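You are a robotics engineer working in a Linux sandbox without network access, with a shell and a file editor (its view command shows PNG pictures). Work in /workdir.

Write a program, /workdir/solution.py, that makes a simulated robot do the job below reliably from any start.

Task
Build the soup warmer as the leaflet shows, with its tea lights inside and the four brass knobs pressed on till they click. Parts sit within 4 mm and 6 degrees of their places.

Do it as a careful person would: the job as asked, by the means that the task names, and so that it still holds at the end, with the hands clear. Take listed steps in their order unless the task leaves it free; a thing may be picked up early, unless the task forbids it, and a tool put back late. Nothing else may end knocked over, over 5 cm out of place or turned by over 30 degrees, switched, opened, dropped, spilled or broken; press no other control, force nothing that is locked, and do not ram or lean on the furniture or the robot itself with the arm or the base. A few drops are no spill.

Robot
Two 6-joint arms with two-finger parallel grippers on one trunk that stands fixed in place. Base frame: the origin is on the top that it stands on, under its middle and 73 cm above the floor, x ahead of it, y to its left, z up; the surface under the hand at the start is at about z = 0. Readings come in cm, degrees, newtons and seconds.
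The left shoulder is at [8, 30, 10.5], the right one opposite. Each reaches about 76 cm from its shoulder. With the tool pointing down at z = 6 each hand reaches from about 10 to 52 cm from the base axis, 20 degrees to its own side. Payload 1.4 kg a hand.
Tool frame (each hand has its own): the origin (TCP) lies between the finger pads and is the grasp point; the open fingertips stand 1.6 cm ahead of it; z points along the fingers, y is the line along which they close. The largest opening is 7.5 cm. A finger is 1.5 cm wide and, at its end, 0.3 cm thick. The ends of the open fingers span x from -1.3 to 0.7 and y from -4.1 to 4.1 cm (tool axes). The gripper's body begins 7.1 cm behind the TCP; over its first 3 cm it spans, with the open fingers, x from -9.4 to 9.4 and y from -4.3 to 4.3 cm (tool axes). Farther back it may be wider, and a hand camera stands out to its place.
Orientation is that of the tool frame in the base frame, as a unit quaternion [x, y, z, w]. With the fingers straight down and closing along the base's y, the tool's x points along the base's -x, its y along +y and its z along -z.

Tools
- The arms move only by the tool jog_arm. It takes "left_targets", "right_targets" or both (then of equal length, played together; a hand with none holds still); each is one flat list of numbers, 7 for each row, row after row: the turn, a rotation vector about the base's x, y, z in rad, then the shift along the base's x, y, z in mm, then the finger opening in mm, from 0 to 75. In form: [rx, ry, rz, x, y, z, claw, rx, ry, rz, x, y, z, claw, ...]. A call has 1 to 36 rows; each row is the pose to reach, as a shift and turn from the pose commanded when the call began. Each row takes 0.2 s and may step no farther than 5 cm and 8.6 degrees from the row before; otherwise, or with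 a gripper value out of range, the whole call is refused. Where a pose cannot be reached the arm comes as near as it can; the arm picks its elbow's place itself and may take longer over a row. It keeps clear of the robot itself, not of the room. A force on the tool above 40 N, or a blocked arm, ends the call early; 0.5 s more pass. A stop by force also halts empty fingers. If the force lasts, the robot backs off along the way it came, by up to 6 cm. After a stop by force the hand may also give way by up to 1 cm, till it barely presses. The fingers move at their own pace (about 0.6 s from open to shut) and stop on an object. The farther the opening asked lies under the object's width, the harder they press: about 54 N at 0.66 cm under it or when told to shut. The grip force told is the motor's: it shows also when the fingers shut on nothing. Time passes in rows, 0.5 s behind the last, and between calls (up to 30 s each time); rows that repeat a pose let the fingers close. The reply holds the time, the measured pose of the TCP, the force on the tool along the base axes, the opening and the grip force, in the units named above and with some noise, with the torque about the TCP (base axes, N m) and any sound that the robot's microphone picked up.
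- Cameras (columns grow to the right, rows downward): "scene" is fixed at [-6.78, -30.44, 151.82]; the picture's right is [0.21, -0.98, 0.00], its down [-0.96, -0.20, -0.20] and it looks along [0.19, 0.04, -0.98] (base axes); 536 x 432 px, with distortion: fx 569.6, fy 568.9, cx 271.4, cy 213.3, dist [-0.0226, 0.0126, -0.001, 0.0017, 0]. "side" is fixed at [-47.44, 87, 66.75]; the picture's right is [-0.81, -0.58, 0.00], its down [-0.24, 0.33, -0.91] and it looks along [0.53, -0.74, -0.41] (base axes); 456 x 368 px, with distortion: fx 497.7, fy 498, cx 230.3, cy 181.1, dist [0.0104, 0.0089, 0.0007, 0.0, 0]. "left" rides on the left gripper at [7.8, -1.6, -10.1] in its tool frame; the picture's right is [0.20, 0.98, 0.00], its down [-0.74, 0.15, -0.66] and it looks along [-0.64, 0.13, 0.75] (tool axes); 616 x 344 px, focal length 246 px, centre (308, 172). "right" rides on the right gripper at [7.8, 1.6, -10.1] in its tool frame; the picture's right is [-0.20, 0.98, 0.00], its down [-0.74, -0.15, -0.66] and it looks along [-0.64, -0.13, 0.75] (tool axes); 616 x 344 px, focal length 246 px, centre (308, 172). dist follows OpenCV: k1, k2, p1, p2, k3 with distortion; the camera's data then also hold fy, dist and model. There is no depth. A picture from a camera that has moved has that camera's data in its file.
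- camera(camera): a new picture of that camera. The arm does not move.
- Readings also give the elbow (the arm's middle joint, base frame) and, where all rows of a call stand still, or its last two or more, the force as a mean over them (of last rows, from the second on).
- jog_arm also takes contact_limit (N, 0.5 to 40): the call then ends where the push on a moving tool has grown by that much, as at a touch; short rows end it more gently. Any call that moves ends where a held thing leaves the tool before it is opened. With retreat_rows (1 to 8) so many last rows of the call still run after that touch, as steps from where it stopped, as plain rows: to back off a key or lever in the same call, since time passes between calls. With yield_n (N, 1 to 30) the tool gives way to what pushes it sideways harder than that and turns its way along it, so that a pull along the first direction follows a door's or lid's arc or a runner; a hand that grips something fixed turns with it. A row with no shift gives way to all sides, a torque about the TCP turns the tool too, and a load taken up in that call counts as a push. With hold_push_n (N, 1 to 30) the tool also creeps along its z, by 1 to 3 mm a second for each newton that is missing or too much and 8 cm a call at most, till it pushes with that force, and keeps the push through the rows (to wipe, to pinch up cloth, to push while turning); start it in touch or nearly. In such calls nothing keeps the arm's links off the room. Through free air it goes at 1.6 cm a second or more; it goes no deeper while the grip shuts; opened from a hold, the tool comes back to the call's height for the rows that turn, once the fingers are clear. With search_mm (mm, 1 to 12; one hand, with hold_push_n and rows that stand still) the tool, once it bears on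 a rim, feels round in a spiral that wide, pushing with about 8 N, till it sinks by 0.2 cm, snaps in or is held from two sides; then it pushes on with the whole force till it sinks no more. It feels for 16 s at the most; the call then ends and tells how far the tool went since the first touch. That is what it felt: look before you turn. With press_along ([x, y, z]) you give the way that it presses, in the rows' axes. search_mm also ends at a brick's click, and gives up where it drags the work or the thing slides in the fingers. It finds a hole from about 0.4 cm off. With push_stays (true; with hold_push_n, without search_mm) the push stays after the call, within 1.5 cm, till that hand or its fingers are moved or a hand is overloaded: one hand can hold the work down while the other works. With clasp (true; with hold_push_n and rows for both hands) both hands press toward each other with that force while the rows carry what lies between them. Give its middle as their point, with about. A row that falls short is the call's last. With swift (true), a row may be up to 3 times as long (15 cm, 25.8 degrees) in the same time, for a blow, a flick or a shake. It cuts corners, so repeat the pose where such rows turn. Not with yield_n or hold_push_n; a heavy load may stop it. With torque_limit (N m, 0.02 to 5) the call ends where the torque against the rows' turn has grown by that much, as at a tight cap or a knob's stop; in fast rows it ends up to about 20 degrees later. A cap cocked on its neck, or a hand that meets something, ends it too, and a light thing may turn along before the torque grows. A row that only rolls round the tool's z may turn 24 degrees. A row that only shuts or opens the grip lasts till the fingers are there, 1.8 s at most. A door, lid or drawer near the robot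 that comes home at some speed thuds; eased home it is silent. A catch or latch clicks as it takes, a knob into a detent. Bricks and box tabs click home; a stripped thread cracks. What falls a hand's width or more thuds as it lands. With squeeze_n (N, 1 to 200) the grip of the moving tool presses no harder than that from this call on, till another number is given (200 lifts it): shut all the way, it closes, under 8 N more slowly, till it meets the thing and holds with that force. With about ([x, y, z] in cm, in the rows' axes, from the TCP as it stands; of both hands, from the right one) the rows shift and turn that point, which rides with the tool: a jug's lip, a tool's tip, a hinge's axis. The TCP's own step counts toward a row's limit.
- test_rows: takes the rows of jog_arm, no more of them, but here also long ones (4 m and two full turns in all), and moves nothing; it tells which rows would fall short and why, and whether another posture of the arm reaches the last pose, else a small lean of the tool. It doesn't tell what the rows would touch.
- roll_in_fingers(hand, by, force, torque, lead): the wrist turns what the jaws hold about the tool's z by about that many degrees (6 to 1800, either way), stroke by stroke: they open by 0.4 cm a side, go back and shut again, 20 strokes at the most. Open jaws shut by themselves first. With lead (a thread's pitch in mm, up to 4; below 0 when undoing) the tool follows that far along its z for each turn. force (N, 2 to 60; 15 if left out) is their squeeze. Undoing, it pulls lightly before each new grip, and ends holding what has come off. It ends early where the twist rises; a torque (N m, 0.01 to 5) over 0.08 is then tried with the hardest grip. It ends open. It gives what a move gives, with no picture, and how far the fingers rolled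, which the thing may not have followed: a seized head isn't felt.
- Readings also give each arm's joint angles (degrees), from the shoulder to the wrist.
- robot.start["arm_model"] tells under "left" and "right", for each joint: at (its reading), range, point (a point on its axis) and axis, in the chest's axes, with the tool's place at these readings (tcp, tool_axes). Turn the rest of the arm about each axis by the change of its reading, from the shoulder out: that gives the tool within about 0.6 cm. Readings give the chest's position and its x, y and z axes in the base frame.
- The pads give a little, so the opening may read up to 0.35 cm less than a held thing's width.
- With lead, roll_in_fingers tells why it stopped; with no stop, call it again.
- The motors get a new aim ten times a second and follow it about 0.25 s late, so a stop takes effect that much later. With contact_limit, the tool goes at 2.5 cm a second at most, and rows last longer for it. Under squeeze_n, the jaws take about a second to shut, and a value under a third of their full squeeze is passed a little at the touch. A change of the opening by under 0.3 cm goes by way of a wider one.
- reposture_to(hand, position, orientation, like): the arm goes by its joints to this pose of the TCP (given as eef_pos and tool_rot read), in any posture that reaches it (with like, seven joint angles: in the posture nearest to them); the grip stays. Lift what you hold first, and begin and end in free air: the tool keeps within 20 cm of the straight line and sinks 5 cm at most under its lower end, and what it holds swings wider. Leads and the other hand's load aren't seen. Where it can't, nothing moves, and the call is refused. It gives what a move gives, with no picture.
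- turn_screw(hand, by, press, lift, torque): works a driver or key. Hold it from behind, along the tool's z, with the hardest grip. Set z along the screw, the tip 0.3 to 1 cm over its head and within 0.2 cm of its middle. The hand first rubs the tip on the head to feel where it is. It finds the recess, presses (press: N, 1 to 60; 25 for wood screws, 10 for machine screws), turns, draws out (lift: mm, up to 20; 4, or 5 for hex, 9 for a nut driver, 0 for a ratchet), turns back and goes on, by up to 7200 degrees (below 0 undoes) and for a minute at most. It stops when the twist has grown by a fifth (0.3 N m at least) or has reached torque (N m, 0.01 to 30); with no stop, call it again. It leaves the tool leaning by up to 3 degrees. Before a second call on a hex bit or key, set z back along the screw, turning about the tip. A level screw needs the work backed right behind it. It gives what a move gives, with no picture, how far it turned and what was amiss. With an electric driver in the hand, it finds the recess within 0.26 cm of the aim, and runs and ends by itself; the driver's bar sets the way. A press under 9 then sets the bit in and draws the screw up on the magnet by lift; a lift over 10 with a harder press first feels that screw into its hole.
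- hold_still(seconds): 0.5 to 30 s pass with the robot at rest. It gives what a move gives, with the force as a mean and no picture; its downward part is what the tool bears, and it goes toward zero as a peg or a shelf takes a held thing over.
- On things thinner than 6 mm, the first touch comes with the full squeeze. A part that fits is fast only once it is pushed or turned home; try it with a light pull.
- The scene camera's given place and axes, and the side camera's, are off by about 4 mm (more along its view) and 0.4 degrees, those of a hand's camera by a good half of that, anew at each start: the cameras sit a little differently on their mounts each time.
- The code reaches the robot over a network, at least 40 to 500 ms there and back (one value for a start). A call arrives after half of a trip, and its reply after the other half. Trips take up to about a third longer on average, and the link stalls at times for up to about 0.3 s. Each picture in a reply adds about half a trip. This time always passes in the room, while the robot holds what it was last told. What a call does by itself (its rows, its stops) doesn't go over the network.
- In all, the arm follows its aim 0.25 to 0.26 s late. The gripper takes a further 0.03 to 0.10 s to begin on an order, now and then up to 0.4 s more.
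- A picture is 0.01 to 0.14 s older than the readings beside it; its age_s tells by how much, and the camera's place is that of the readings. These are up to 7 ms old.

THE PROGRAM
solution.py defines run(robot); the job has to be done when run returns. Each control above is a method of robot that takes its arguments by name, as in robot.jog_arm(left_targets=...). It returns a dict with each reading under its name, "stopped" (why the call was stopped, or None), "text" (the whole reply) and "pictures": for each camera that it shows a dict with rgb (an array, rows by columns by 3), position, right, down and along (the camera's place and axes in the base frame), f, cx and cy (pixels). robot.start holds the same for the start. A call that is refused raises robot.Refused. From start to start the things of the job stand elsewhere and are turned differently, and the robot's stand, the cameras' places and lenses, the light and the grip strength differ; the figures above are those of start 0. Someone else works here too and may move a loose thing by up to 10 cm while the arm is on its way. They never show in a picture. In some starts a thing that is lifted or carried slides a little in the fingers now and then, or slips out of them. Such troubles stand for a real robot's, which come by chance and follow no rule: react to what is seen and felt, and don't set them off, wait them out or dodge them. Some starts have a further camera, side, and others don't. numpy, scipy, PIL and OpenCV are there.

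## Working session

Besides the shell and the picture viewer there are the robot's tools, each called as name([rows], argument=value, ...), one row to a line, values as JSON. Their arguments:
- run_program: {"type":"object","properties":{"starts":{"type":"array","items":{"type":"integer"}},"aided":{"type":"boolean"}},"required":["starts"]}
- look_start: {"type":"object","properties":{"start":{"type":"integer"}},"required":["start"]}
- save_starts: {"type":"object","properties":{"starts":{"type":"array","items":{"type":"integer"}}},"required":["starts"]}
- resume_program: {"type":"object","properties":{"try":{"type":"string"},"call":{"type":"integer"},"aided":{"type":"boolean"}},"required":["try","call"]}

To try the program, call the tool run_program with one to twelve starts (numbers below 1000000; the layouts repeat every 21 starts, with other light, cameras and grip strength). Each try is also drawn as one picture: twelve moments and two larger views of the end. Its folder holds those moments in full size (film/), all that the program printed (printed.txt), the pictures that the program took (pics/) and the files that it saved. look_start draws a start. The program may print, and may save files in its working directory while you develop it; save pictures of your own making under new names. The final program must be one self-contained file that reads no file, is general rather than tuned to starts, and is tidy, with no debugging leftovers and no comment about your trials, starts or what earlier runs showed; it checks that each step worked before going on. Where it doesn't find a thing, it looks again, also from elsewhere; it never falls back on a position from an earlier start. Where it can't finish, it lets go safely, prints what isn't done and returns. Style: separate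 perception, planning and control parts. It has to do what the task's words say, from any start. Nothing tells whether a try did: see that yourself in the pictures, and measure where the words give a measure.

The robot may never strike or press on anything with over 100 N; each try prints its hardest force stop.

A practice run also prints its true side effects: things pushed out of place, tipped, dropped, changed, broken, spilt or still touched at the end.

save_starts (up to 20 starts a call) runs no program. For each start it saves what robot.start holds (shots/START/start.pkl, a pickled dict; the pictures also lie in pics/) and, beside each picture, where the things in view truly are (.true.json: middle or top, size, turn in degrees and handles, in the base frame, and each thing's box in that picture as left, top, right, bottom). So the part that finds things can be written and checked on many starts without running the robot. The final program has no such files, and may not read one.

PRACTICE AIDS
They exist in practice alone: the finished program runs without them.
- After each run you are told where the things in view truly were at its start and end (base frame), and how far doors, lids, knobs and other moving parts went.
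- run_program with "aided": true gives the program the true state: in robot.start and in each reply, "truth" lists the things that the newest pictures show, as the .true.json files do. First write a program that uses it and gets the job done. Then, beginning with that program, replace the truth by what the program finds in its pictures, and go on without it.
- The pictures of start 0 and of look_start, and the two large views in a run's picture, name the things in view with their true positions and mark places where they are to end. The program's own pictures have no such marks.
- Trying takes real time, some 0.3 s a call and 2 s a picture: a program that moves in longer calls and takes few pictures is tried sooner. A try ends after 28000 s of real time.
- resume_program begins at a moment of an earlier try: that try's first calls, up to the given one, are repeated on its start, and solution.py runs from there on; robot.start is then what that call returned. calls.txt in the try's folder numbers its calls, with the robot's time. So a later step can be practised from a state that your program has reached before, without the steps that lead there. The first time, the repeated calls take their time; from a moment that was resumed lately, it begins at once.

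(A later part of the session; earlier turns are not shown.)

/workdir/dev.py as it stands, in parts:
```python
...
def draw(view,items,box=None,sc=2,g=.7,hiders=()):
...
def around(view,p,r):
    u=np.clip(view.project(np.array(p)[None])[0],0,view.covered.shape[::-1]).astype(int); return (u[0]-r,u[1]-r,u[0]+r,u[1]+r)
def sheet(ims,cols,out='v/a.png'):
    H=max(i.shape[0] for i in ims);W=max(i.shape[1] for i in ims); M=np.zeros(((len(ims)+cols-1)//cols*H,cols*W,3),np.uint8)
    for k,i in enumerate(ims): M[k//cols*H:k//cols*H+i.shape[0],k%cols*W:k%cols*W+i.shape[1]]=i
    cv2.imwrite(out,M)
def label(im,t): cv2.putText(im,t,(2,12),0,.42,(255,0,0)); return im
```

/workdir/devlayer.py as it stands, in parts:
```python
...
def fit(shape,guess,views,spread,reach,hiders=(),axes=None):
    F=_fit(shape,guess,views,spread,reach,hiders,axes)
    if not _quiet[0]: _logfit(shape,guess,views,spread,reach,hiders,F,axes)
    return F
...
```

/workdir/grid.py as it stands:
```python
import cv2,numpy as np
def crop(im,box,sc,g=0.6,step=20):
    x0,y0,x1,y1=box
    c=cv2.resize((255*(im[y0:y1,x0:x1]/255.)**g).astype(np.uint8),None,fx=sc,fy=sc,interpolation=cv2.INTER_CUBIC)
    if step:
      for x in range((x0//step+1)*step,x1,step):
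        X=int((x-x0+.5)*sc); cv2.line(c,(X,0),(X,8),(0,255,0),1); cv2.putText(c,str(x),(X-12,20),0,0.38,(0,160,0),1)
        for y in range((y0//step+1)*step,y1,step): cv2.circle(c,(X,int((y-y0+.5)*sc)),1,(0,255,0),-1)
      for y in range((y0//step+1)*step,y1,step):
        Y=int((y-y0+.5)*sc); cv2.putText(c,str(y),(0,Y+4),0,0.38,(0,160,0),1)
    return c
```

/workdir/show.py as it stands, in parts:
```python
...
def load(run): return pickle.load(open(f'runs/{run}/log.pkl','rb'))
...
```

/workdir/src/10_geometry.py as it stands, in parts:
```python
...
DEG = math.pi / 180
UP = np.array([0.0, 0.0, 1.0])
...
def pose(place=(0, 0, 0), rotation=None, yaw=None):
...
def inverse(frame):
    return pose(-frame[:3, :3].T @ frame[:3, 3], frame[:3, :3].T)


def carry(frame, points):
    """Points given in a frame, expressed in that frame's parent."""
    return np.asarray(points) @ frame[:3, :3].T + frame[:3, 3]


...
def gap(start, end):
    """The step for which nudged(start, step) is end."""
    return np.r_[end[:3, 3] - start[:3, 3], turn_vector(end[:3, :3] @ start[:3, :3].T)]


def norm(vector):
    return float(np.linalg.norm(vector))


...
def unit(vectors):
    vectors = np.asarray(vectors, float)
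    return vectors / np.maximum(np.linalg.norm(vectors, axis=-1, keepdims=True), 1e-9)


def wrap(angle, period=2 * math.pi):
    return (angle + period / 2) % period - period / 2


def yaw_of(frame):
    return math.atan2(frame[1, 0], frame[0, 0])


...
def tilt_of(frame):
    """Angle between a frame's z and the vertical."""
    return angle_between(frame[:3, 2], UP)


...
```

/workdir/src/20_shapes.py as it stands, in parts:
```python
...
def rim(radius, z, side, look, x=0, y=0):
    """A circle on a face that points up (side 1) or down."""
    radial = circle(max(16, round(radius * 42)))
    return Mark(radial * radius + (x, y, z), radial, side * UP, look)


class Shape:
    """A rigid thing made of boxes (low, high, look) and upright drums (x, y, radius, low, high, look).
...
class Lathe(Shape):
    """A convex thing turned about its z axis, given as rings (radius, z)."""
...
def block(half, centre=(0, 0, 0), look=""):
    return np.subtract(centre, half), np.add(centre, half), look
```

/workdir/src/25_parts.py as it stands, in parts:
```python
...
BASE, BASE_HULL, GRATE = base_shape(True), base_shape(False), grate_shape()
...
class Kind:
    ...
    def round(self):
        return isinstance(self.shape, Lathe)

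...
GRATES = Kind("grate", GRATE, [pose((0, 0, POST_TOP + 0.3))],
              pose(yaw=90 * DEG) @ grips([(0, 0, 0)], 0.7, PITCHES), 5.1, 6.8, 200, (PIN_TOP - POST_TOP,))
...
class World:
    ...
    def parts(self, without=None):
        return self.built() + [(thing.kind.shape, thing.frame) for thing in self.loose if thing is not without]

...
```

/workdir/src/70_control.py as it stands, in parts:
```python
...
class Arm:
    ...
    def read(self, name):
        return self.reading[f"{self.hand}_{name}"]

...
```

View /workdir/v/b.png

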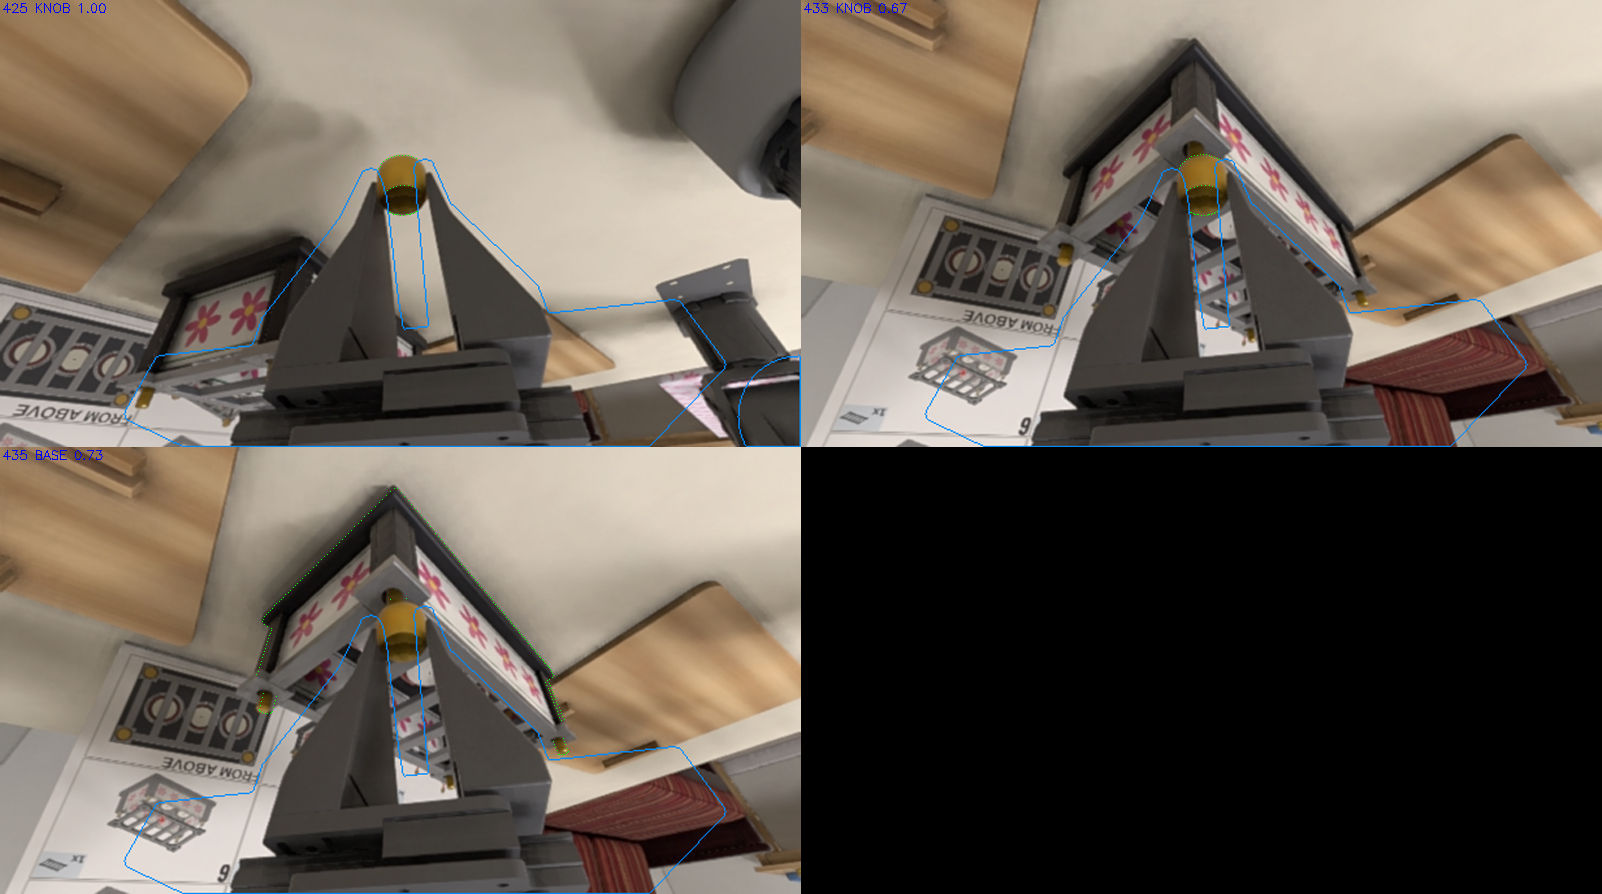

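View /workdir/v/a.png

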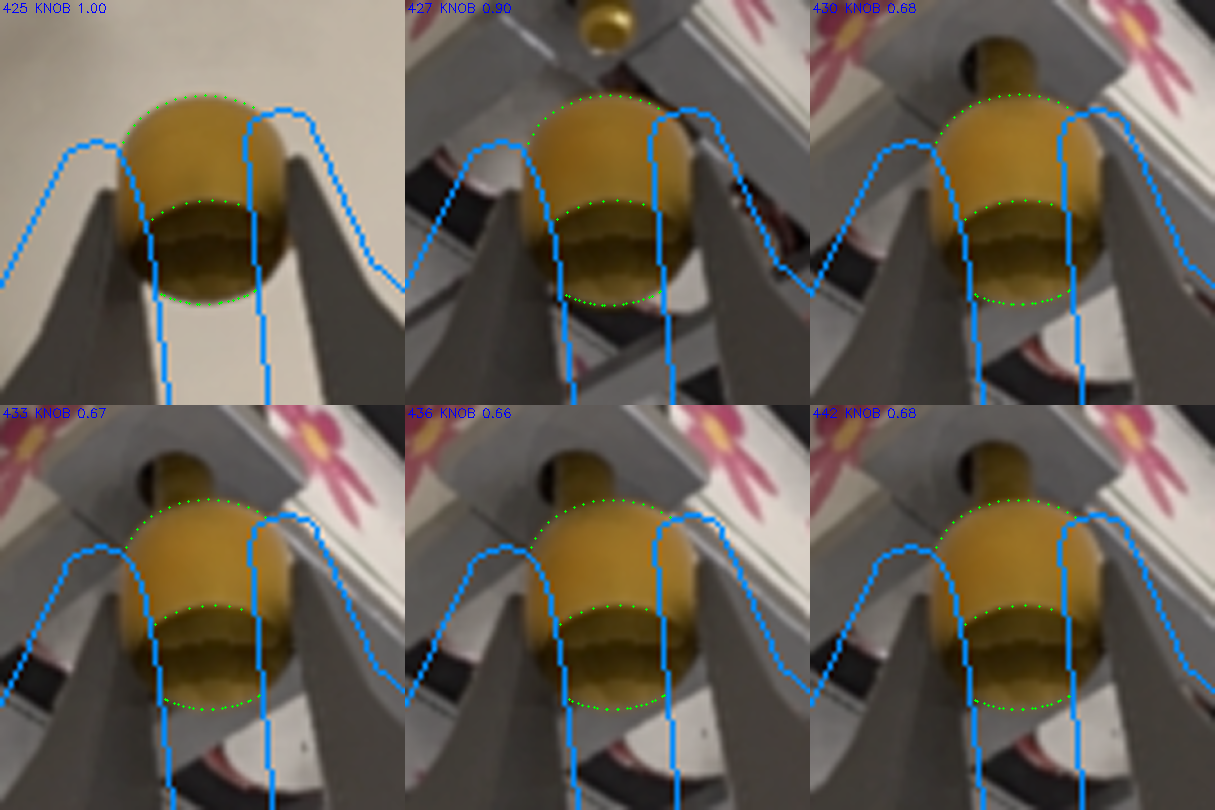

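```bash
cd /workdir && cat > t_kn.py <<'EOF'
exec(open('show.py').read().split("if __name__")[0])
def rows(run,kind='KNOB',name='brass corner knob'):
    L=load(run); out=[]
    for i,f in enumerate(L['fits']):
        if f['shape']!='BASE' or not f['hiders'] or f['hiders'][-1][0]!=kind or L['fits'][i-1]['shape']!=kind or L['fits'][i-1]['axes'] is None or L['fits'][i-1]['n']!=f['n']: continue
        T=L['calls'][f['n']-1][2].get('truth',[]); b=[t for t in T if t['name']=='warmer base']; k=[t for t in T if t['name']==name]
        if not b or not k: continue
        B=f['F'][0]; K=f['hiders'][-1][1]; Bt=pose(b[0]['centre'][:2]+[0],yaw=b[0]['yaw']*DEG); Bt=min(Bt@GRATES.spins,key=lambda F:norm(gap(B,F)[3:]))
        seen=(inverse(B)@K)[:3,3]; true=min((carry(inverse(Bt),np.array(t['centre'])) for t in k),key=lambda p:norm(p-seen))
        eye=carry(inverse(B),f['views'][0][1][:3,3]); u=unit((seen-eye)*(1,1,0)); R=np.array([u,np.cross(UP,u),UP])
        out.append((f['n'],f['views'][0][0][1],i,seen,true,R,tilt_of(B)/DEG,B[2,3],unit(seen-eye)))
    return L,out
if sys.argv[0].endswith('t_kn.py'):
  for run in sys.argv[1:]:
    L,out=rows(run); G=[]
    for r in out:
        if r[3][2]>11.2 or r[3][2]<10.2: continue
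        if G and r[0]-G[-1][-1][0]<24: G[-1].append(r)
        else: G.append([r])
    for g in G:
        e=np.array([r[5]@(r[3]-r[4]) for r in g])*10; print(run,g[0][0],g[0][1],len(g),'pin',g[0][3][:2].round(0),'err along,lat,up',e.mean(0).round(1),'sd',e.std(0).round(1),'ray z',g[0][8][2].round(2))
EOF
OMP_NUM_THREADS=1 python3 t_kn.py 022_start19 022_start14 021_start1 020_start5 020_start18
```

```text
022_start19 606 right 16 pin [-10.   5.] err along,lat,up [-1.9 -2.2  0.2] sd [0.3 0.4 0.2] ray z -0.72
022_start19 724 left 3 pin [10.  5.] err along,lat,up [-1.2 -0.4 -0. ] sd [0.1 0.2 0.2] ray z -0.71
022_start19 775 right 18 pin [-10.  -5.] err along,lat,up [-2.3  0.5 -0.1] sd [0.4 0.2 0.3] ray z -0.72
022_start19 905 right 8 pin [-10.   6.] err along,lat,up [-1.7 -0.6 -3.3] sd [0.6 0.3 1.8] ray z -0.77
022_start19 995 right 21 pin [-10.  -5.] err along,lat,up [-1.  -0.2 -0.5] sd [2.2 0.3 0.9] ray z -0.66
022_start14 600 left 1 pin [10.  6.] err along,lat,up [ 0.2 -0.4  1. ] sd [0. 0. 0.] ray z -0.79
022_start14 636 left 1 pin [-10.   5.] err along,lat,up [-0.2 -0.2 -0.5] sd [0. 0. 0.] ray z -0.72
022_start14 706 left 1 pin [10. -5.] err along,lat,up [ 1.1 -0.6 -0.4] sd [0. 0. 0.] ray z -0.73
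022_start14 778 left 1 pin [-10.  -5.] err along,lat,up [-0.3 -1.2  0.1] sd [0. 0. 0.] ray z -0.72
021_start1 531 right 5 pin [-10.   6.] err along,lat,up [-1.1 -0.3 -0.1] sd [0.4 0.4 0.1] ray z -0.49
021_start1 585 left 1 pin [10.  6.] err along,lat,up [-0.4  1.4  0.9] sd [0. 0. 0.] ray z -0.94
021_start1 699 left 1 pin [10. -5.] err along,lat,up [-1.3  0.5  0.1] sd [0. 0. 0.] ray z -0.71
021_start1 741 right 2 pin [-10.  -5.] err along,lat,up [ 0.2 -0.2  0.1] sd [0.2 0.2 0.2] ray z -0.43
020_start5 598 right 1 pin [-10.   6.] err along,lat,up [-0.9 -1.3 -0.8] sd [0. 0. 0.] ray z -0.78
020_start5 634 right 1 pin [-10.  -6.] err along,lat,up [ 0.4 -1.7 -1.2] sd [0. 0. 0.] ray z -0.77
020_start5 667 right 1 pin [10. -5.] err along,lat,up [ 0.6  0.1 -0.7] sd [0. 0. 0.] ray z -0.64
020_start5 738 right 1 pin [10.  5.] err along,lat,up [ 1.3  0.5 -0.2] sd [0. 0. 0.] ray z -0.71
020_start18 584 left 2 pin [10.  5.] err along,lat,up [ 0.1  0.2 -0.2] sd [0.3 0.  0.2] ray z -0.71
020_start18 630 left 1 pin [10. -6.] err along,lat,up [-0.7  0.1 -0.2] sd [0. 0. 0.] ray z -0.71
020_start18 656 left 1 pin [-10.  -5.] err along,lat,up [ 0.7 -0.4 -0.5] sd [0. 0. 0.] ray z -0.73
020_start18 698 right 5 pin [-10.   5.] err along,lat,up [ 1.1 -0.3 -0.9] sd [0.4 0.1 0.2] ray z -0.52
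```

```bash
cd /workdir && cat dev.py | head -40; cat > t_pin.py <<'EOF'
exec(open('t_kn.py').read())
run=sys.argv[1]; L,out=rows(run); ims=[]
for n in map(int,sys.argv[2:]):
    r=min(out,key=lambda r:abs(r[0]-n)); f,S,V,H=parts(run,L,r[2]); v=V[0]; B=f['F'][0]; pin=carry(B,np.r_[np.sign(r[3][:2])*(10,5.5),8.8])
    ims.append(label(draw(v,[(S,B),(GRATE,B@GRATES.seats[0])],around(v,pin,42),4.8,.8,H[-1:]),f"{r[0]} {r[2]}"))
sheet(ims,3)
EOF
python3 t_pin.py 022_start19 603 609 613 771 780 787
```

```text
import os,glob,pickle,time,sys,json
for f in sorted(glob.glob('/workdir/src/*.py')): exec(compile(open(f).read(),f,'exec'))
from grid import crop
np.set_printoptions(precision=2,suppress=True,linewidth=170)
def draw(view,items,box=None,sc=2,g=.7,hiders=()):
    h,w=view.covered.shape; box=box or (0,0,w,h); pad=200
    im=view.colours[:,:,::-1].clip(0,255).astype(np.uint8).copy()
    cs,_=cv2.findContours(view.covered,cv2.RETR_LIST,cv2.CHAIN_APPROX_NONE); cv2.drawContours(im,cs,-1,(255,120,0),1)
    im=cv2.copyMakeBorder(im,pad,pad,pad,pad,0); b=[int(x)+pad for x in box]
    c=crop(im,b,sc,g,0)
    for shape,frame in items:
        P=carry(frame,shape.outline(carry(inverse(frame),view.eye),1/view.focal[0])[0])
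        if len(P):
          for u,v in view.project(P[view.sees(P,hiders)]): cv2.circle(c,(int((u-int(box[0])+.5)*sc),int((v-int(box[1])+.5)*sc)),1 if sc>2.5 else 0,(0,255,0),-1)
    return c
def around(view,p,r):
    u=np.clip(view.project(np.array(p)[None])[0],0,view.covered.shape[::-1]).astype(int); return (u[0]-r,u[1]-r,u[0]+r,u[1]+r)
def sheet(ims,cols,out='v/a.png'):
    H=max(i.shape[0] for i in ims);W=max(i.shape[1] for i in ims); M=np.zeros(((len(ims)+cols-1)//cols*H,cols*W,3),np.uint8)
    for k,i in enumerate(ims): M[k//cols*H:k//cols*H+i.shape[0],k%cols*W:k%cols*W+i.shape[1]]=i
    cv2.imwrite(out,M)
def label(im,t): cv2.putText(im,t,(2,12),0,.42,(255,0,0)); return im
```

View /workdir/v/a.png

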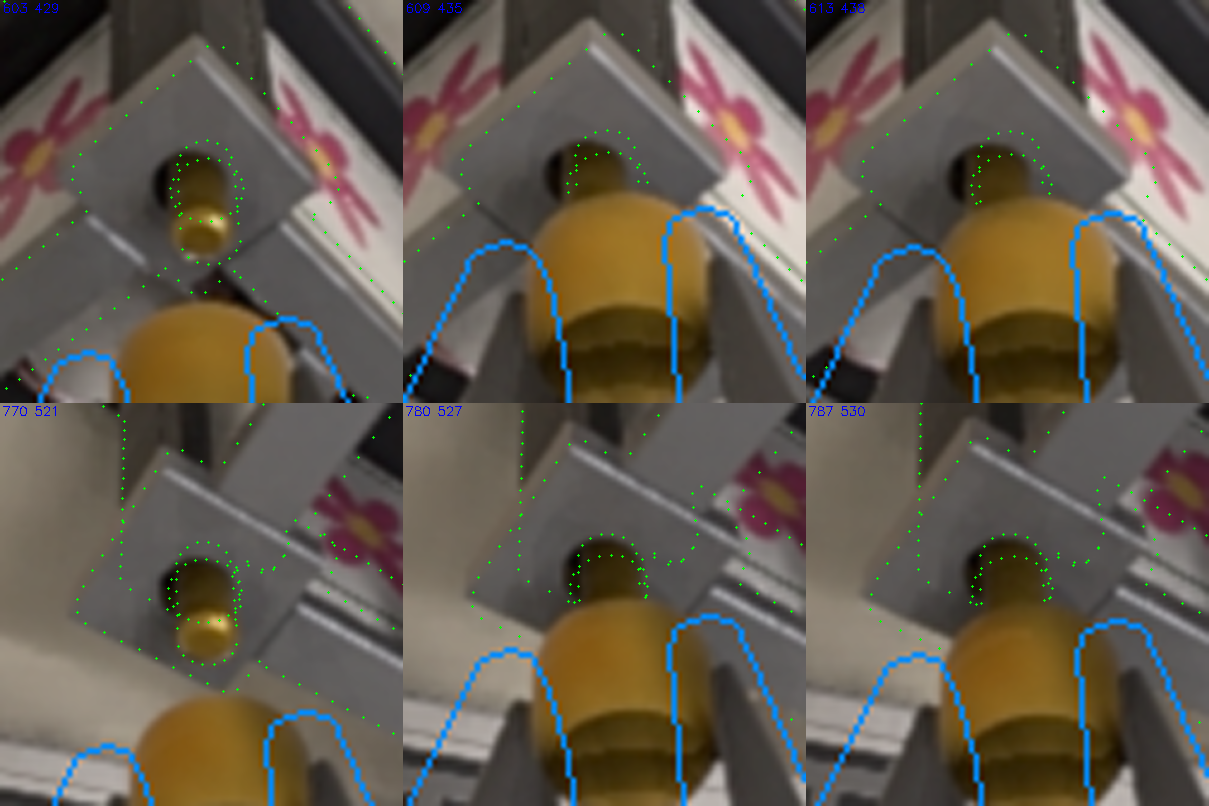

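```bash
cd /workdir && grep -l search_mm runs/*/trace.txt runs/*/printed.txt old/* exp/* 2>/dev/null | tr '\n' ' '; grep -h search_mm runs/*/trace.txt | sed -E "s/'press_along': [^]]*\]//; s/ +/ /g" | cut -c1-330 | head -24
```

```text
runs/010_start4/trace.txt runs/016_start11/trace.txt runs/016_start17/trace.txt runs/016_start4/trace.txt runs/016_start6/trace.txt runs/016_start7/trace.txt runs/016_start8/trace.txt exp/search.py [543 937s] | {'hold_push_n': 25, 'search_mm': 3, } ['the right tool went since the first touch: [-0.09, 0.04, 0.05]', 'stopped in row 10 (right hand): it sank and bears again, or is held from two sides; the commanded pose is now the measured one'] STOP stopped in row 10 (right hand): it sank and bears again, or is held from two 
[628 1084s] | {'hold_push_n': 25, 'search_mm': 3, } ['the right tool went since the first touch: [0.0, -0.04, -0.08]', 'heard: snap', 'stopped in row 10 (right hand): it sank and bears again, or is held from two sides; the commanded pose is now the measured one'] STOP stopped in row 10 (right hand): it sank and bears again, or i
[677 1168s] | {'hold_push_n': 25, 'search_mm': 3, } ['the right tool went since the first touch: [-0.06, -0.12, -0.1]', 'stopped in row 10 (right hand): it sank and bears again, or is held from two sides; the commanded pose is now the measured one'] STOP stopped in row 10 (right hand): it sank and bears again, or is held from tw
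[876 1526s] | {'hold_push_n': 20, , 'search_mm': 3} ['the right tool went since the first touch: [-0.02, 0.01, -0.01]'] [-2.5, -2.6, 8.4] 2.08 58.9
[895 1561s] | {'hold_push_n': 20, , 'search_mm': 3} ['the right tool went since the first touch: [-0.02, 0.0, 0.01]'] [-0.8, -2.2, 9.8] 2.08 58.9
[911 1594s] | {'hold_push_n': 20, , 'search_mm': 3} ['the right tool went since the first touch: [-0.01, 0.0, 0.0]'] [0.9, -2.1, 10.2] 2.08 59.6
[934 1633s] | {'hold_push_n': 20, , 'search_mm': 3} ['the right tool went since the first touch: [-0.02, 0.01, 0.0]'] [0.7, -0.4, 8.4] 2.08 58.8
[985 1723s] | {'hold_push_n': 20, , 'search_mm': 3} ['the right tool went since the first touch: [-0.03, -0.16, -1.16]', 'heard: snap', 'stopped in row 10 (right hand): it sank and bears again, or is held from two sides; the commanded pose is now the measured one'] STOP stopped in row 10 (right hand): it sank and bears again, or
[1018 1784s] | {'hold_push_n': 20, , 'search_mm': 3} ['the right tool went since the first touch: [0.02, -0.02, 0.02]'] [0.8, 0.6, 12.1] 2.07 59.2
[553 758s] | {'hold_push_n': 20, , 'search_mm': 3} ['the right tool went since the first touch: [-0.02, -0.03, 0.0]'] [2.3, 1.8, 11.7] 2.03 49.9
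[566 785s] | {'hold_push_n': 20, , 'search_mm': 3} ['the right tool went since the first touch: [-0.01, 0.0, -0.01]'] [-1.4, -1.3, 9.2] 2.03 49.5
[583 814s] | {'hold_push_n': 20, , 'search_mm': 3} ['the right tool went since the first touch: [0.0, 0.01, 0.0]'] [0.6, -0.2, 9.1] 2.03 49.6
[663 925s] | {'hold_push_n': 20, , 'search_mm': 3} ['the right tool went since the first touch: [-0.01, -0.05, 0.01]'] [-1.9, -2.6, 8.8] 2.03 50.4
[787 1152s] | {'hold_push_n': 20, , 'search_mm': 3} ['the right tool went since the first touch: [-0.02, -0.01, 0.0]'] [-0.4, -1.8, 9.6] 2.09 59.4
[1037 1565s] | {'hold_push_n': 20, , 'search_mm': 3} ['the right tool went since the first touch: [-0.04, 0.0, 0.0]'] [-1.1, -2.0, 9.7] 2.06 60.3
[1052 1584s] | {'hold_push_n': 20, , 'search_mm': 3} ['the right tool went since the first touch: [-0.11, -0.18, -1.15]', 'heard: snap', 'stopped in row 10 (right hand): it sank and bears again, or is held from two sides; the commanded pose is now the measured one'] STOP stopped in row 10 (right hand): it sank and bears again, o
[637 882s] | {'hold_push_n': 20, , 'search_mm': 3} ['the right tool went since the first touch: [0.48, 0.37, -0.33]', 'stopped in row 10 (right hand): it sank and bears again, or is held from two sides; the commanded pose is now the measured one'] STOP stopped in row 10 (right hand): it sank and bears again, or is held from two 
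[714 1034s] | {'hold_push_n': 20, , 'search_mm': 3} ['the right tool went since the first touch: [-0.24, 0.41, -0.06]'] [-4.4, -3.5, 9.8] 2.07 51.2
[797 1148s] | {'hold_push_n': 20, , 'search_mm': 3} ['the right tool went since the first touch: [0.77, 0.84, -0.13]'] [1.4, 1.1, 2.4] 2.09 51.2
[814 1167s] | {'hold_push_n': 20, , 'search_mm': 3} ['the right tool went since the first touch: [-0.17, -0.07, -1.12]', 'stopped in row 10 (right hand): it sank and bears again, or is held from two sides; the commanded pose is now the measured one'] STOP stopped in row 10 (right hand): it sank and bears again, or is held from t
[865 1241s] | {'hold_push_n': 20, , 'search_mm': 3} ['the left tool went since the first touch: [0.67, -0.42, -0.67]', 'stopped in row 10 (left hand): it sank and bears again, or is held from two sides; the commanded pose is now the measured one'] STOP stopped in row 10 (left hand): it sank and bears again, or is held from two s
[893 1281s] | {'hold_push_n': 20, , 'search_mm': 3} ['the left tool went since the first touch: [0.73, -0.58, -0.4]', 'stopped in row 10 (left hand): it sank and bears again, or is held from two sides; the commanded pose is now the measured one'] STOP stopped in row 10 (left hand): it sank and bears again, or is held from two si
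[919 1311s] | {'hold_push_n': 20, , 'search_mm': 3} ['the left tool went since the first touch: [0.63, -0.66, -0.44]', 'stopped in row 10 (left hand): it sank and bears again, or is held from two sides; the commanded pose is now the measured one'] STOP stopped in row 10 (left hand): it sank and bears again, or is held from two s
[945 1342s] | {'hold_push_n': 20, , 'search_mm': 3} ['the left tool went since the first touch: [0.63, -0.54, -0.51]', 'stopped in row 10 (left hand): it sank and bears again, or is held from two sides; the commanded pose is now the measured one'] STOP stopped in row 10 (left hand): it sank and bears again, or is held from two s
```

```bash
cd /workdir && cat src/20_shapes.py
```

```text
Mark = namedtuple("Mark", "points outward facing look")   # an outline drawn on a face


def rim(radius, z, side, look, x=0, y=0):
    """A circle on a face that points up (side 1) or down."""
    radial = circle(max(16, round(radius * 42)))
    return Mark(radial * radius + (x, y, z), radial, side * UP, look)


class Shape:
    """A rigid thing made of boxes (low, high, look) and upright drums (x, y, radius, low, high, look).

    A look names the colour cue by which a solid or a mark stands out from what lies round it. Marks show
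    on faces that are seen at an angle whose sine is over glance.
    """

    def __init__(self, boxes=(), drums=(), marks=(), spacing=0.3, glance=0.2):
        boxes = [(np.minimum(a, b), np.maximum(a, b), look) for a, b, look in boxes]
        self.drums, self.marks, self.spacing, self.glance = list(drums), list(marks), spacing, glance
        self.lows, self.highs = (np.array([box[i] for box in boxes], float).reshape(-1, 3) for i in (0, 1))
        self.looks = np.array([solid[-1] for solid in boxes + self.drums])
        parts = [edge for box in boxes for edge in self._box_edges(*box)]
        for x, y, radius, low, high, look in self.drums:
            parts += [self._circle(x, y, radius, z, side, look) for z, side in ((low, -1), (high, 1))]
        self.creases = [np.concatenate(column) for column in zip(*parts)]
        self.low, self.high = self.creases[0].min(0), self.creases[0].max(0)
        self.radius = np.linalg.norm(self.creases[0], axis=1).max()

    def _box_edges(self, low, high, look):
        for along, a, b in ((0, 1, 2), (1, 2, 0), (2, 0, 1)):
            count = max(2, round((high[along] - low[along]) / self.spacing))
            for side_a, side_b in CORNERS:
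                points, tangents, face_a, face_b = np.zeros((4, count, 3))
                points[:, along], tangents[:, along] = np.linspace(low[along], high[along], 2 * count + 1)[1::2], 1
                points[:, a], face_a[:, a] = (high if side_a > 0 else low)[a], side_a
                points[:, b], face_b[:, b] = (high if side_b > 0 else low)[b], side_b
                yield points, tangents, face_a, face_b, np.full(count, look, "U8")

    def _circle(self, x, y, radius, z, side, look):
        radial = circle(max(16, round(2 * math.pi * radius / self.spacing)))
        return (radial * radius + (x, y, z), np.cross(UP, radial), radial, np.tile(side * UP, (len(radial), 1)),
                np.full(len(radial), look, "U8"))

    def distance(self, points):
        """Distance of points from the surface, below zero inside."""
        least = np.full(len(points), np.inf)
        outside = [np.maximum(low - points, points - high) for low, high in zip(self.lows, self.highs)]
        for x, y, radius, low, high, _ in self.drums:
            outside.append(np.c_[np.hypot(points[:, 0] - x, points[:, 1] - y) - radius,
                                 np.maximum(low - points[:, 2], points[:, 2] - high)])
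        for beyond in outside:
            worst, beyond = beyond.max(1), np.maximum(beyond, 0)
            least = np.minimum(least, np.where(worst < 0, worst, np.sqrt(np.einsum("ij,ij->i", beyond, beyond))))
        return least

    def spans(self, eye, rays):
        """For each ray and solid, where along the ray it enters and leaves (enters > leaves on a miss)."""
        rays = np.where(np.abs(rays) < 1e-9, 1e-9, rays)
        enters, leaves = -np.inf, np.inf
        for i in range(3):
            a, b = ((ends[:, i] - eye[i]) / rays[:, i:i + 1] for ends in (self.lows, self.highs))
            enters, leaves = np.maximum(enters, np.minimum(a, b)), np.minimum(leaves, np.maximum(a, b))
        enters, leaves, flat = [enters], [leaves], (rays[:, :2] ** 2).sum(1)
        for x, y, radius, low, high, _ in self.drums:
            offset = np.array([x, y]) - eye[:2]
            middle = rays[:, :2] @ offset / flat
            square = middle ** 2 - (offset @ offset - radius ** 2) / flat
            half = np.where(square > 0, np.sqrt(np.abs(square)), -1e9)
            a, b = (low - eye[2]) / rays[:, 2], (high - eye[2]) / rays[:, 2]
            enters.append(np.maximum(middle - half, np.minimum(a, b))[:, None])
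            leaves.append(np.minimum(middle + half, np.maximum(a, b))[:, None])
        return np.hstack(enters), np.hstack(leaves)

    def hides(self, eye, points, slack=0.08):
        """Which points cannot be seen from eye because of this shape."""
        rays = points - eye
        enters, leaves = self.spans(eye, rays)
        limit = 1 - slack / np.linalg.norm(rays, axis=1, keepdims=True)
        return ((enters < leaves) & (enters > 0) & (enters < limit)).any(1)

    def silhouette(self, eye, pixel_angle):
        points, tangents, face_a, face_b, looks = self.creases
        keep = (((eye - points) * face_a).sum(1) > 0) != (((eye - points) * face_b).sum(1) > 0)
        parts = [(points[keep], tangents[keep], (face_a + face_b)[keep], looks[keep])]
        for x, y, radius, low, high, look in self.drums:
            distance = math.hypot(eye[0] - x, eye[1] - y)
            for side in (-1, 1) if distance > 1.5 * radius else ():
                angle = math.atan2(eye[1] - y, eye[0] - x) + side * math.acos(radius / distance)
                radial = np.array([math.cos(angle), math.sin(angle), 0])
                heights = np.linspace(low, high, max(7, round((high - low) / self.spacing)))[1:-1, None]
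                parts.append((radial * radius + (x, y, 0) + heights * UP, np.tile(UP, (len(heights), 1)),
                              np.tile(radial, (len(heights), 1)), np.full(len(heights), look, "U8")))
        points, tangents, outward, looks = (np.concatenate(column) for column in zip(*parts))
        across = unit(np.cross(tangents, points - eye))
        across *= np.sign((across * outward).sum(1, keepdims=True))
        beside = points + across * 2 * pixel_angle * np.linalg.norm(points - eye, axis=1, keepdims=True)
        enters, leaves = self.spans(eye, beside - eye)
        alike = (looks[:, None] == self.looks[None]) | (enters < 0.98)
        keep = ~((enters < leaves) & (leaves > 0) & alike).any(1) & (looks != "")
        keep[keep] = ~self.hides(eye, points[keep])
        return points[keep], tangents[keep], across[keep], looks[keep]

    def outline(self, eye, pixel_angle):
        """Points on the edges seen from eye, with their tangents, outward directions and looks."""
        parts = [self.silhouette(eye, pixel_angle)]
        for points, outward, facing, look in self.marks:
            if unit(eye - points.mean(0)) @ facing > self.glance:
                parts.append((points, np.cross(facing, outward), outward, np.full(len(points), look, "U8")))
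        return [np.concatenate(column) for column in zip(*parts)]


class Lathe(Shape):
    """A convex thing turned about its z axis, given as rings (radius, z)."""

    def __init__(self, rings, look, marks, spacing=0.15):
        radii, heights = np.transpose(rings)
        super().__init__((), [(0, 0, radii.max(), heights.min(), heights.max(), look)], marks, spacing)
        self.skin = np.vstack([circle(72) * radius + z * UP for radius, z in rings])

    def silhouette(self, eye, pixel_angle):
        seen = carry(inverse(pointed(pose(eye), unit(-eye))), self.skin)
        flat = seen[:, :2] / seen[:, 2:]
        hull = cv2.convexHull((flat * 1000).astype(np.float32), returnPoints=False)[:, 0]
        hull = np.r_[hull, hull[0]]
        run = np.r_[0, np.cumsum(np.linalg.norm(np.diff(flat[hull], axis=0), axis=1))]
        count = round(run[-1] * norm(eye) / self.spacing) if self.looks[0] else 0
        marks = np.arange(count) * run[-1] / max(count, 1)
        points = np.transpose([np.interp(marks, run, column) for column in self.skin[hull].T])
        tangents = unit(np.diff(self.skin[hull], axis=0))[np.searchsorted(run, marks, "right") - 1]
        return points, tangents, unit(points), np.full(count, self.looks[0], "U8")


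def block(half, centre=(0, 0, 0), look=""):
    return np.subtract(centre, half), np.add(centre, half), look
```

```bash
cd /workdir && cat > t_pin2.py <<'EOF'
exec(open('t_kn.py').read())
PIN=Lathe([(0.39,-0.9),(0.39,0.78),(0.27,0.9)],"brass",[],0.07)
def true_base(L):
    T=[c[2]['truth'] for c in L['calls'] if c[2].get('truth')]; b=[t for TT in T for t in TT if t['name']=='warmer base'][-1]; B=pose(b['centre'][:2]+[0],yaw=b['yaw']*DEG)
    ks={tuple(t['centre']) for TT in T[-300:] for t in TT if t['name']=='brass corner knob' and abs(t['centre'][2]-9.4)<.06}
    P=np.array([carry(inverse(B),np.array(k))[:2] for k in ks]); N=np.sign(P)*(10,5.5)
    A=np.vstack([np.c_[np.ones(len(N)),np.zeros(len(N)),-N[:,1]],np.c_[np.zeros(len(N)),np.ones(len(N)),N[:,0]],np.diag([1,1,6])]); x=np.linalg.lstsq(A,np.r_[(P-N).T.ravel(),0,0,0],rcond=None)[0]
    return pose((x[0],x[1],0),yaw=x[2])
if sys.argv[0].endswith('t_pin2.py'):
  ims=[]
  for run in sys.argv[1:]:
    L,out=rows(run); C=inverse(true_base(L)); last=None; k=0
    for r in out:
        if not 10.2<r[3][2]<13.3: continue
        key=tuple(np.sign(r[3][:2]))+(r[1],)
        k=0 if key!=last else k+1; last=key
        if k>1: continue
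        f,S,V,H=parts(run,L,r[2]); B=f['F'][0]; G=B@pose((*np.sign(r[3][:2])*(10,5.5),8.7))
        F=fit(PIN,G,V,(.15,.15,.02,.01,.01,.01),5,[(GRATE,B@GRATES.seats[0]),H[-1]]); d=(inverse(B)@F.frame-inverse(B)@G)[:3,3]
        # the true base may be turned half round
        b=[t for t in L['calls'][f['n']-1][2]['truth'] if t['name']=='warmer base'][0]; flip=abs(wrap(yaw_of(B)-b['yaw']*DEG))>1.5; Z=pose(yaw=math.pi*flip)
        e=r[3]-carry(Z@C@Z,r[4])
        print(run[4:],r[0],r[1][0],f"h{r[3][2]:.1f} err",(r[5]@e*10).round(1),'pin shift',(r[5]@d*10)[:2].round(1),f'sup{F.support:.2f} n{F.count}','left',(r[5]@(e-d)*10)[:2].round(1))
        ims.append(label(draw(V[0],[(PIN,F.frame)],around(V[0],G[:3,3],18),5,.8,[(GRATE,B@GRATES.seats[0]),H[-1]]),f"{run[9:]} {r[0]}"))
  sheet(ims[:32],8)
EOF
OMP_NUM_THREADS=1 python3 t_pin2.py 022_start19 022_start14 021_start1 020_start5 020_start18
```

```text
start19 603 r h12.8 err [-2.4 -1.3  1.2] pin shift [-1.6 -1.3] sup0.75 n36 left [-0.8 -0.1]
start19 606 r h10.8 err [-2.2 -2.4 -0.1] pin shift [-0.2 -1.5] sup0.95 n10 left [-2.  -0.9]
start19 720 l h12.8 err [-0.8 -0.4 -0.1] pin shift [ 1.  -0.2] sup0.75 n36 left [-1.9 -0.2]
start19 724 l h10.7 err [-1.1 -0.1 -0. ] pin shift [ 0.  -0.1] sup0.95 n7 left [-1.1  0.1]
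start19 770 r h12.7 err [-0.8 -0.4  0.7] pin shift [-0.6 -0.1] sup0.76 n35 left [-0.3 -0.2]
start19 775 r h10.7 err [-2.8  0.  -0.1] pin shift [-0.1  0.1] sup0.98 n2 left [-2.7 -0.1]
start19 902 r h12.5 err [-1.5 -0.6 -0.8] pin shift [-2. -0.] sup0.71 n33 left [ 0.4 -0.6]
start19 905 r h10.8 err [-3.  -0.1 -1.5] pin shift [-0.  -0.2] sup1.00 n1 left [-3.   0.1]
start19 991 r h13.0 err [-1.2 -0.   0.1] pin shift [-1. -0.] sup0.80 n36 left [-0.2  0. ]
start19 995 r h10.6 err [-3.3  0.3 -1. ] pin shift [-0.1  0.2] sup0.90 n4 left [-3.2  0.2]
start14 597 l h12.8 err [-0.3 -0.   0.6] pin shift [ 0.1 -0.3] sup0.69 n34 left [-0.4  0.3]
start14 600 l h10.9 err [-0.2 -0.1  1. ] pin shift [-0.1  0.5] sup0.56 n3 left [-0.1 -0.5]
start14 633 l h12.6 err [-0.   0.2  1. ] pin shift [0.  0.2] sup0.73 n35 left [-0.1 -0.1]
start14 636 l h10.6 err [ 0.2  0.1 -0.5] pin shift [-0.1 -1.5] sup0.66 n7 left [0.3 1.6]
start14 703 l h12.7 err [ 0.1 -0.4 -0.1] pin shift [ 0.2 -0.3] sup0.74 n35 left [-0.  -0.1]
start14 706 l h10.8 err [ 0.7  0.1 -0.4] pin shift [-0.1  0.1] sup0.64 n4 left [0.8 0. ]
start14 775 l h12.7 err [ 0.5  0.5 -0.4] pin shift [0.1 0.1] sup0.79 n35 left [0.4 0.4]
start14 778 l h10.8 err [-0.1 -0.3  0.1] pin shift [-0.1  0. ] sup1.00 n7 left [-0.  -0.3]
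start1 526 r h12.7 err [-0.1  0.2 -1. ] pin shift [-0.  -0.2] sup0.66 n39 left [-0.   0.4]
start1 531 r h11.1 err [-0.7  0.2  0. ] pin shift [-0.7 -0.1] sup0.54 n33 left [-0.   0.3]
start1 583 l h12.5 err [-0.3  1.   0.3] pin shift [-0.3 -0.1] sup0.86 n6 left [-0.   1.1]
start1 585 l h11.1 err [-0.4  1.4  0.9] pin shift [0. 0.] sup0.00 n0 left [-0.4  1.4]
start1 696 l h12.6 err [-0.1  0.5 -0.8] pin shift [ 0.2 -0.2] sup0.71 n36 left [-0.3  0.7]
start1 699 l h11.0 err [-1.3  0.5  0.1] pin shift [ 0. -0.] sup0.80 n8 left [-1.3  0.5]
start1 737 r h12.5 err [ 0.6 -0.2 -0.3] pin shift [0.3 0.1] sup0.80 n39 left [ 0.3 -0.3]
start1 741 r h10.8 err [0.  0.1 0.4] pin shift [0.2 0.2] sup0.79 n27 left [-0.2 -0.1]
start5 595 r h12.7 err [ 0.4  0.2 -0.1] pin shift [ 0.1 -0.1] sup0.64 n33 left [0.3 0.3]
start5 598 r h10.8 err [-0.4 -0.6 -0.8] pin shift [-0. -0.] sup0.50 n2 left [-0.4 -0.6]
start5 631 r h12.7 err [-0.2 -0.1 -0.8] pin shift [ 0.1 -0.2] sup0.57 n34 left [-0.3  0.1]
start5 634 r h10.9 err [-0.3 -0.7 -1.2] pin shift [0. 0.] sup0.00 n0 left [-0.3 -0.7]
start5 664 r h12.7 err [ 0.5  0.3 -1. ] pin shift [-0.  -0.2] sup0.61 n36 left [0.5 0.5]
start5 667 r h10.7 err [-0.2 -0.3 -0.7] pin shift [-0.   0.6] sup0.52 n9 left [-0.2 -0.8]
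start5 733 r h12.8 err [ 1.   0.2 -0.2] pin shift [0.1 0. ] sup0.74 n36 left [0.9 0.2]
start5 738 r h10.8 err [ 1.3  0.  -0.2] pin shift [-0.1  0.8] sup0.45 n8 left [ 1.4 -0.8]
start18 579 l h12.8 err [-0.8  0.6  1.8] pin shift [0.1 0.2] sup0.72 n35 left [-1.   0.3]
start18 584 l h10.7 err [-0.5  0.1 -0.3] pin shift [ 0.  -0.1] sup0.80 n8 left [-0.5  0.2]
start18 625 l h12.4 err [-0.7 -0.2  0.3] pin shift [-0.5 -0.1] sup0.67 n35 left [-0.2 -0.1]
start18 630 l h10.8 err [-1.2  0.2 -0.2] pin shift [-0.1  0.7] sup0.55 n8 left [-1.1 -0.5]
start18 651 l h12.9 err [ 0.9 -0.1  0.4] pin shift [-0.2  0. ] sup0.80 n35 left [ 1.1 -0.1]
start18 656 l h10.8 err [ 0.3 -0.3 -0.5] pin shift [-0.1 -0. ] sup0.87 n5 left [ 0.4 -0.2]
start18 694 r h12.8 err [ 0.3  0.5 -0.1] pin shift [0.4 0.1] sup0.66 n39 left [-0.1  0.3]
start18 698 r h10.7 err [ 1.5  0.  -0.7] pin shift [0.3 0.2] sup0.84 n21 left [ 1.1 -0.1]
```

View /workdir/v/a.png

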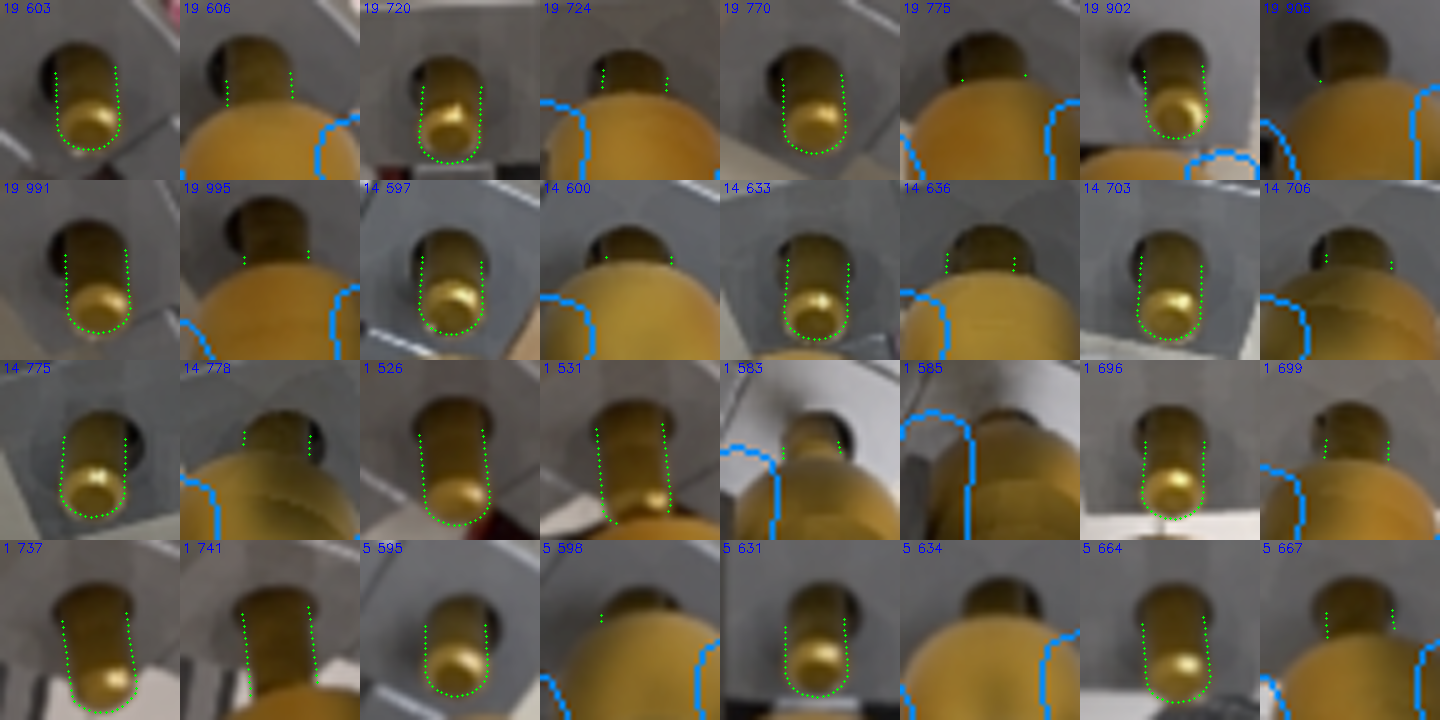

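```bash
cd /workdir && cat > t_pin3.py <<'EOF'
exec(open('t_pin2.py').read())
E={'base':[],'kin':[],'offs':[],'pad':[]}
PAD=Shape([block((1.3,1.3,.3),look='iron'),block((.6,2,.3),(0,0,0),''),],marks=[rim(.5,.3,1,'any')],spacing=.12)
for run in sys.argv[1:]:
    L,out=rows(run); C=inverse(true_base(L)); S_=None; res=[]
    for r in out:
        f=L['fits'][r[2]]; B=f['F'][0]; K=f['hiders'][-1][1]; N=np.r_[np.sign(r[3][:2])*(10,5.5),8.7]; G=B@pose(N)
        b=[t for t in L['calls'][f['n']-1][2]['truth'] if t['name']=='warmer base'][0]; flip=abs(wrap(yaw_of(B)-b['yaw']*DEG))>1.5; Z=pose(yaw=math.pi*flip); true=carry(Z@C@Z,r[4])-N
        if r[3][2]>12.2:
            f,S,V,H=parts(run,L,r[2]); F=fit(PIN,G,V,(.15,.15,.02,.01,.01,.01),5,[(GRATE,B@GRATES.seats[0]),H[-1]])
            S_=(r[0],F.frame,inverse(G)@F.frame,(inverse(f['views'][0][1])@K)); res.append([run[4:],r[0],[]])
        elif S_ and r[3][2]>10.2 and r[0]-S_[0]<70:
            K0=f['views'][0][1]@S_[3]
            e=[r[5]@((inverse(P)@k)[:3,3]-true)*10 for P,k in((G,K),(S_[1],K),(G@S_[2],K))]; res[-1][2].append(np.ravel(np.array(e)[:,:2]))
    for a,n,e in res:
        if e: e=np.array(e); print(a,n,len(e),'base',e[:,:2].mean(0).round(1),'kin',e[:,2:4].mean(0).round(1),'sd',e[:,2:4].std(0).round(1),'offs',e[:,4:].mean(0).round(1),'sd',e[:,4:].std(0).round(1))
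EOF
OMP_NUM_THREADS=1 python3 t_pin3.py 022_start19 022_start14 021_start1 020_start5 020_start18 | sed -E 's/ +/ /g'
```

```text
start19 603 17 base [-2.1 -1.9] kin [-0.9 0.6] sd [0.4 0.6] offs [-0.6 -0.6] sd [0.4 0.3]
start19 720 4 base [-0.9 -0.3] kin [-2.4 -0.7] sd [0.1 0.7] offs [-1.9 -0.1] sd [0.2 0.3]
start19 770 16 base [-2.7 0.3] kin [-0.4 0.3] sd [0.3 0.6] offs [-2.2 0.5] sd [0.5 0.2]
start19 902 11 base [-1.7 -0.3] kin [ 0. -1.4] sd [0.3 0.4] offs [ 0.2 -0.3] sd [0.6 0.3]
start19 991 17 base [-1.7 -0.1] kin [-0.1 0.2] sd [0.4 0.5] offs [-0.7 -0.1] sd [2.2 0.3]
start14 597 1 base [-0.2 -0.1] kin [-0.2 0. ] sd [0. 0.] offs [-0.3 0.2] sd [0. 0.]
start14 633 1 base [0.2 0.1] kin [-0.2 -0.4] sd [0. 0.] offs [ 0.2 -0.1] sd [0. 0.]
start14 703 1 base [0.7 0.1] kin [0.6 0.1] sd [0. 0.] offs [0.5 0.5] sd [0. 0.]
start14 775 1 base [-0.1 -0.3] kin [0.1 0.1] sd [0. 0.] offs [-0.2 -0.4] sd [0. 0.]
start1 526 6 base [-1.1 -0.3] kin [-1. -1.3] sd [0.4 1. ] offs [-1.1 -0. ] sd [0.4 0.4]
start1 583 1 base [-0.4 1.4] kin [-0.7 1.5] sd [0. 0.] offs [-0.1 1.4] sd [0. 0.]
start1 696 1 base [-1.3 0.5] kin [-0.9 0.8] sd [0. 0.] offs [-1.4 0.7] sd [0. 0.]
start1 737 2 base [ 0.2 -0.2] kin [-0.4 -3.1] sd [0.2 0.3] offs [-0.1 -0.3] sd [0.2 0.2]
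start5 595 1 base [-0.4 -0.6] kin [-0.2 -1.5] sd [0. 0.] offs [-0.4 -0.5] sd [0. 0.]
start5 631 1 base [-0.3 -0.7] kin [-0.3 -0.8] sd [0. 0.] offs [-0.4 -0.5] sd [0. 0.]
start5 664 1 base [-0.2 -0.3] kin [-0.2 -0.3] sd [0. 0.] offs [-0.2 -0.1] sd [0. 0.]
start5 733 1 base [1.3 0. ] kin [0.4 0.4] sd [0. 0.] offs [ 1.2 -0. ] sd [0. 0.]
start18 579 2 base [-0.2 0. ] kin [-1.1 -1.3] sd [0.2 0.1] offs [-0.4 -0.2] sd [0.3 0. ]
start18 625 1 base [-1.2 0.2] kin [-0.6 -0.1] sd [0. 0.] offs [-0.6 0.3] sd [0. 0.]
start18 651 1 base [ 0.3 -0.3] kin [0.6 1.1] sd [0. 0.] offs [ 0.4 -0.3] sd [0. 0.]
start18 694 5 base [1. 0.1] kin [ 1.1 -1.5] sd [0.4 0.8] offs [ 0.6 -0. ] sd [0.4 0.1]
```

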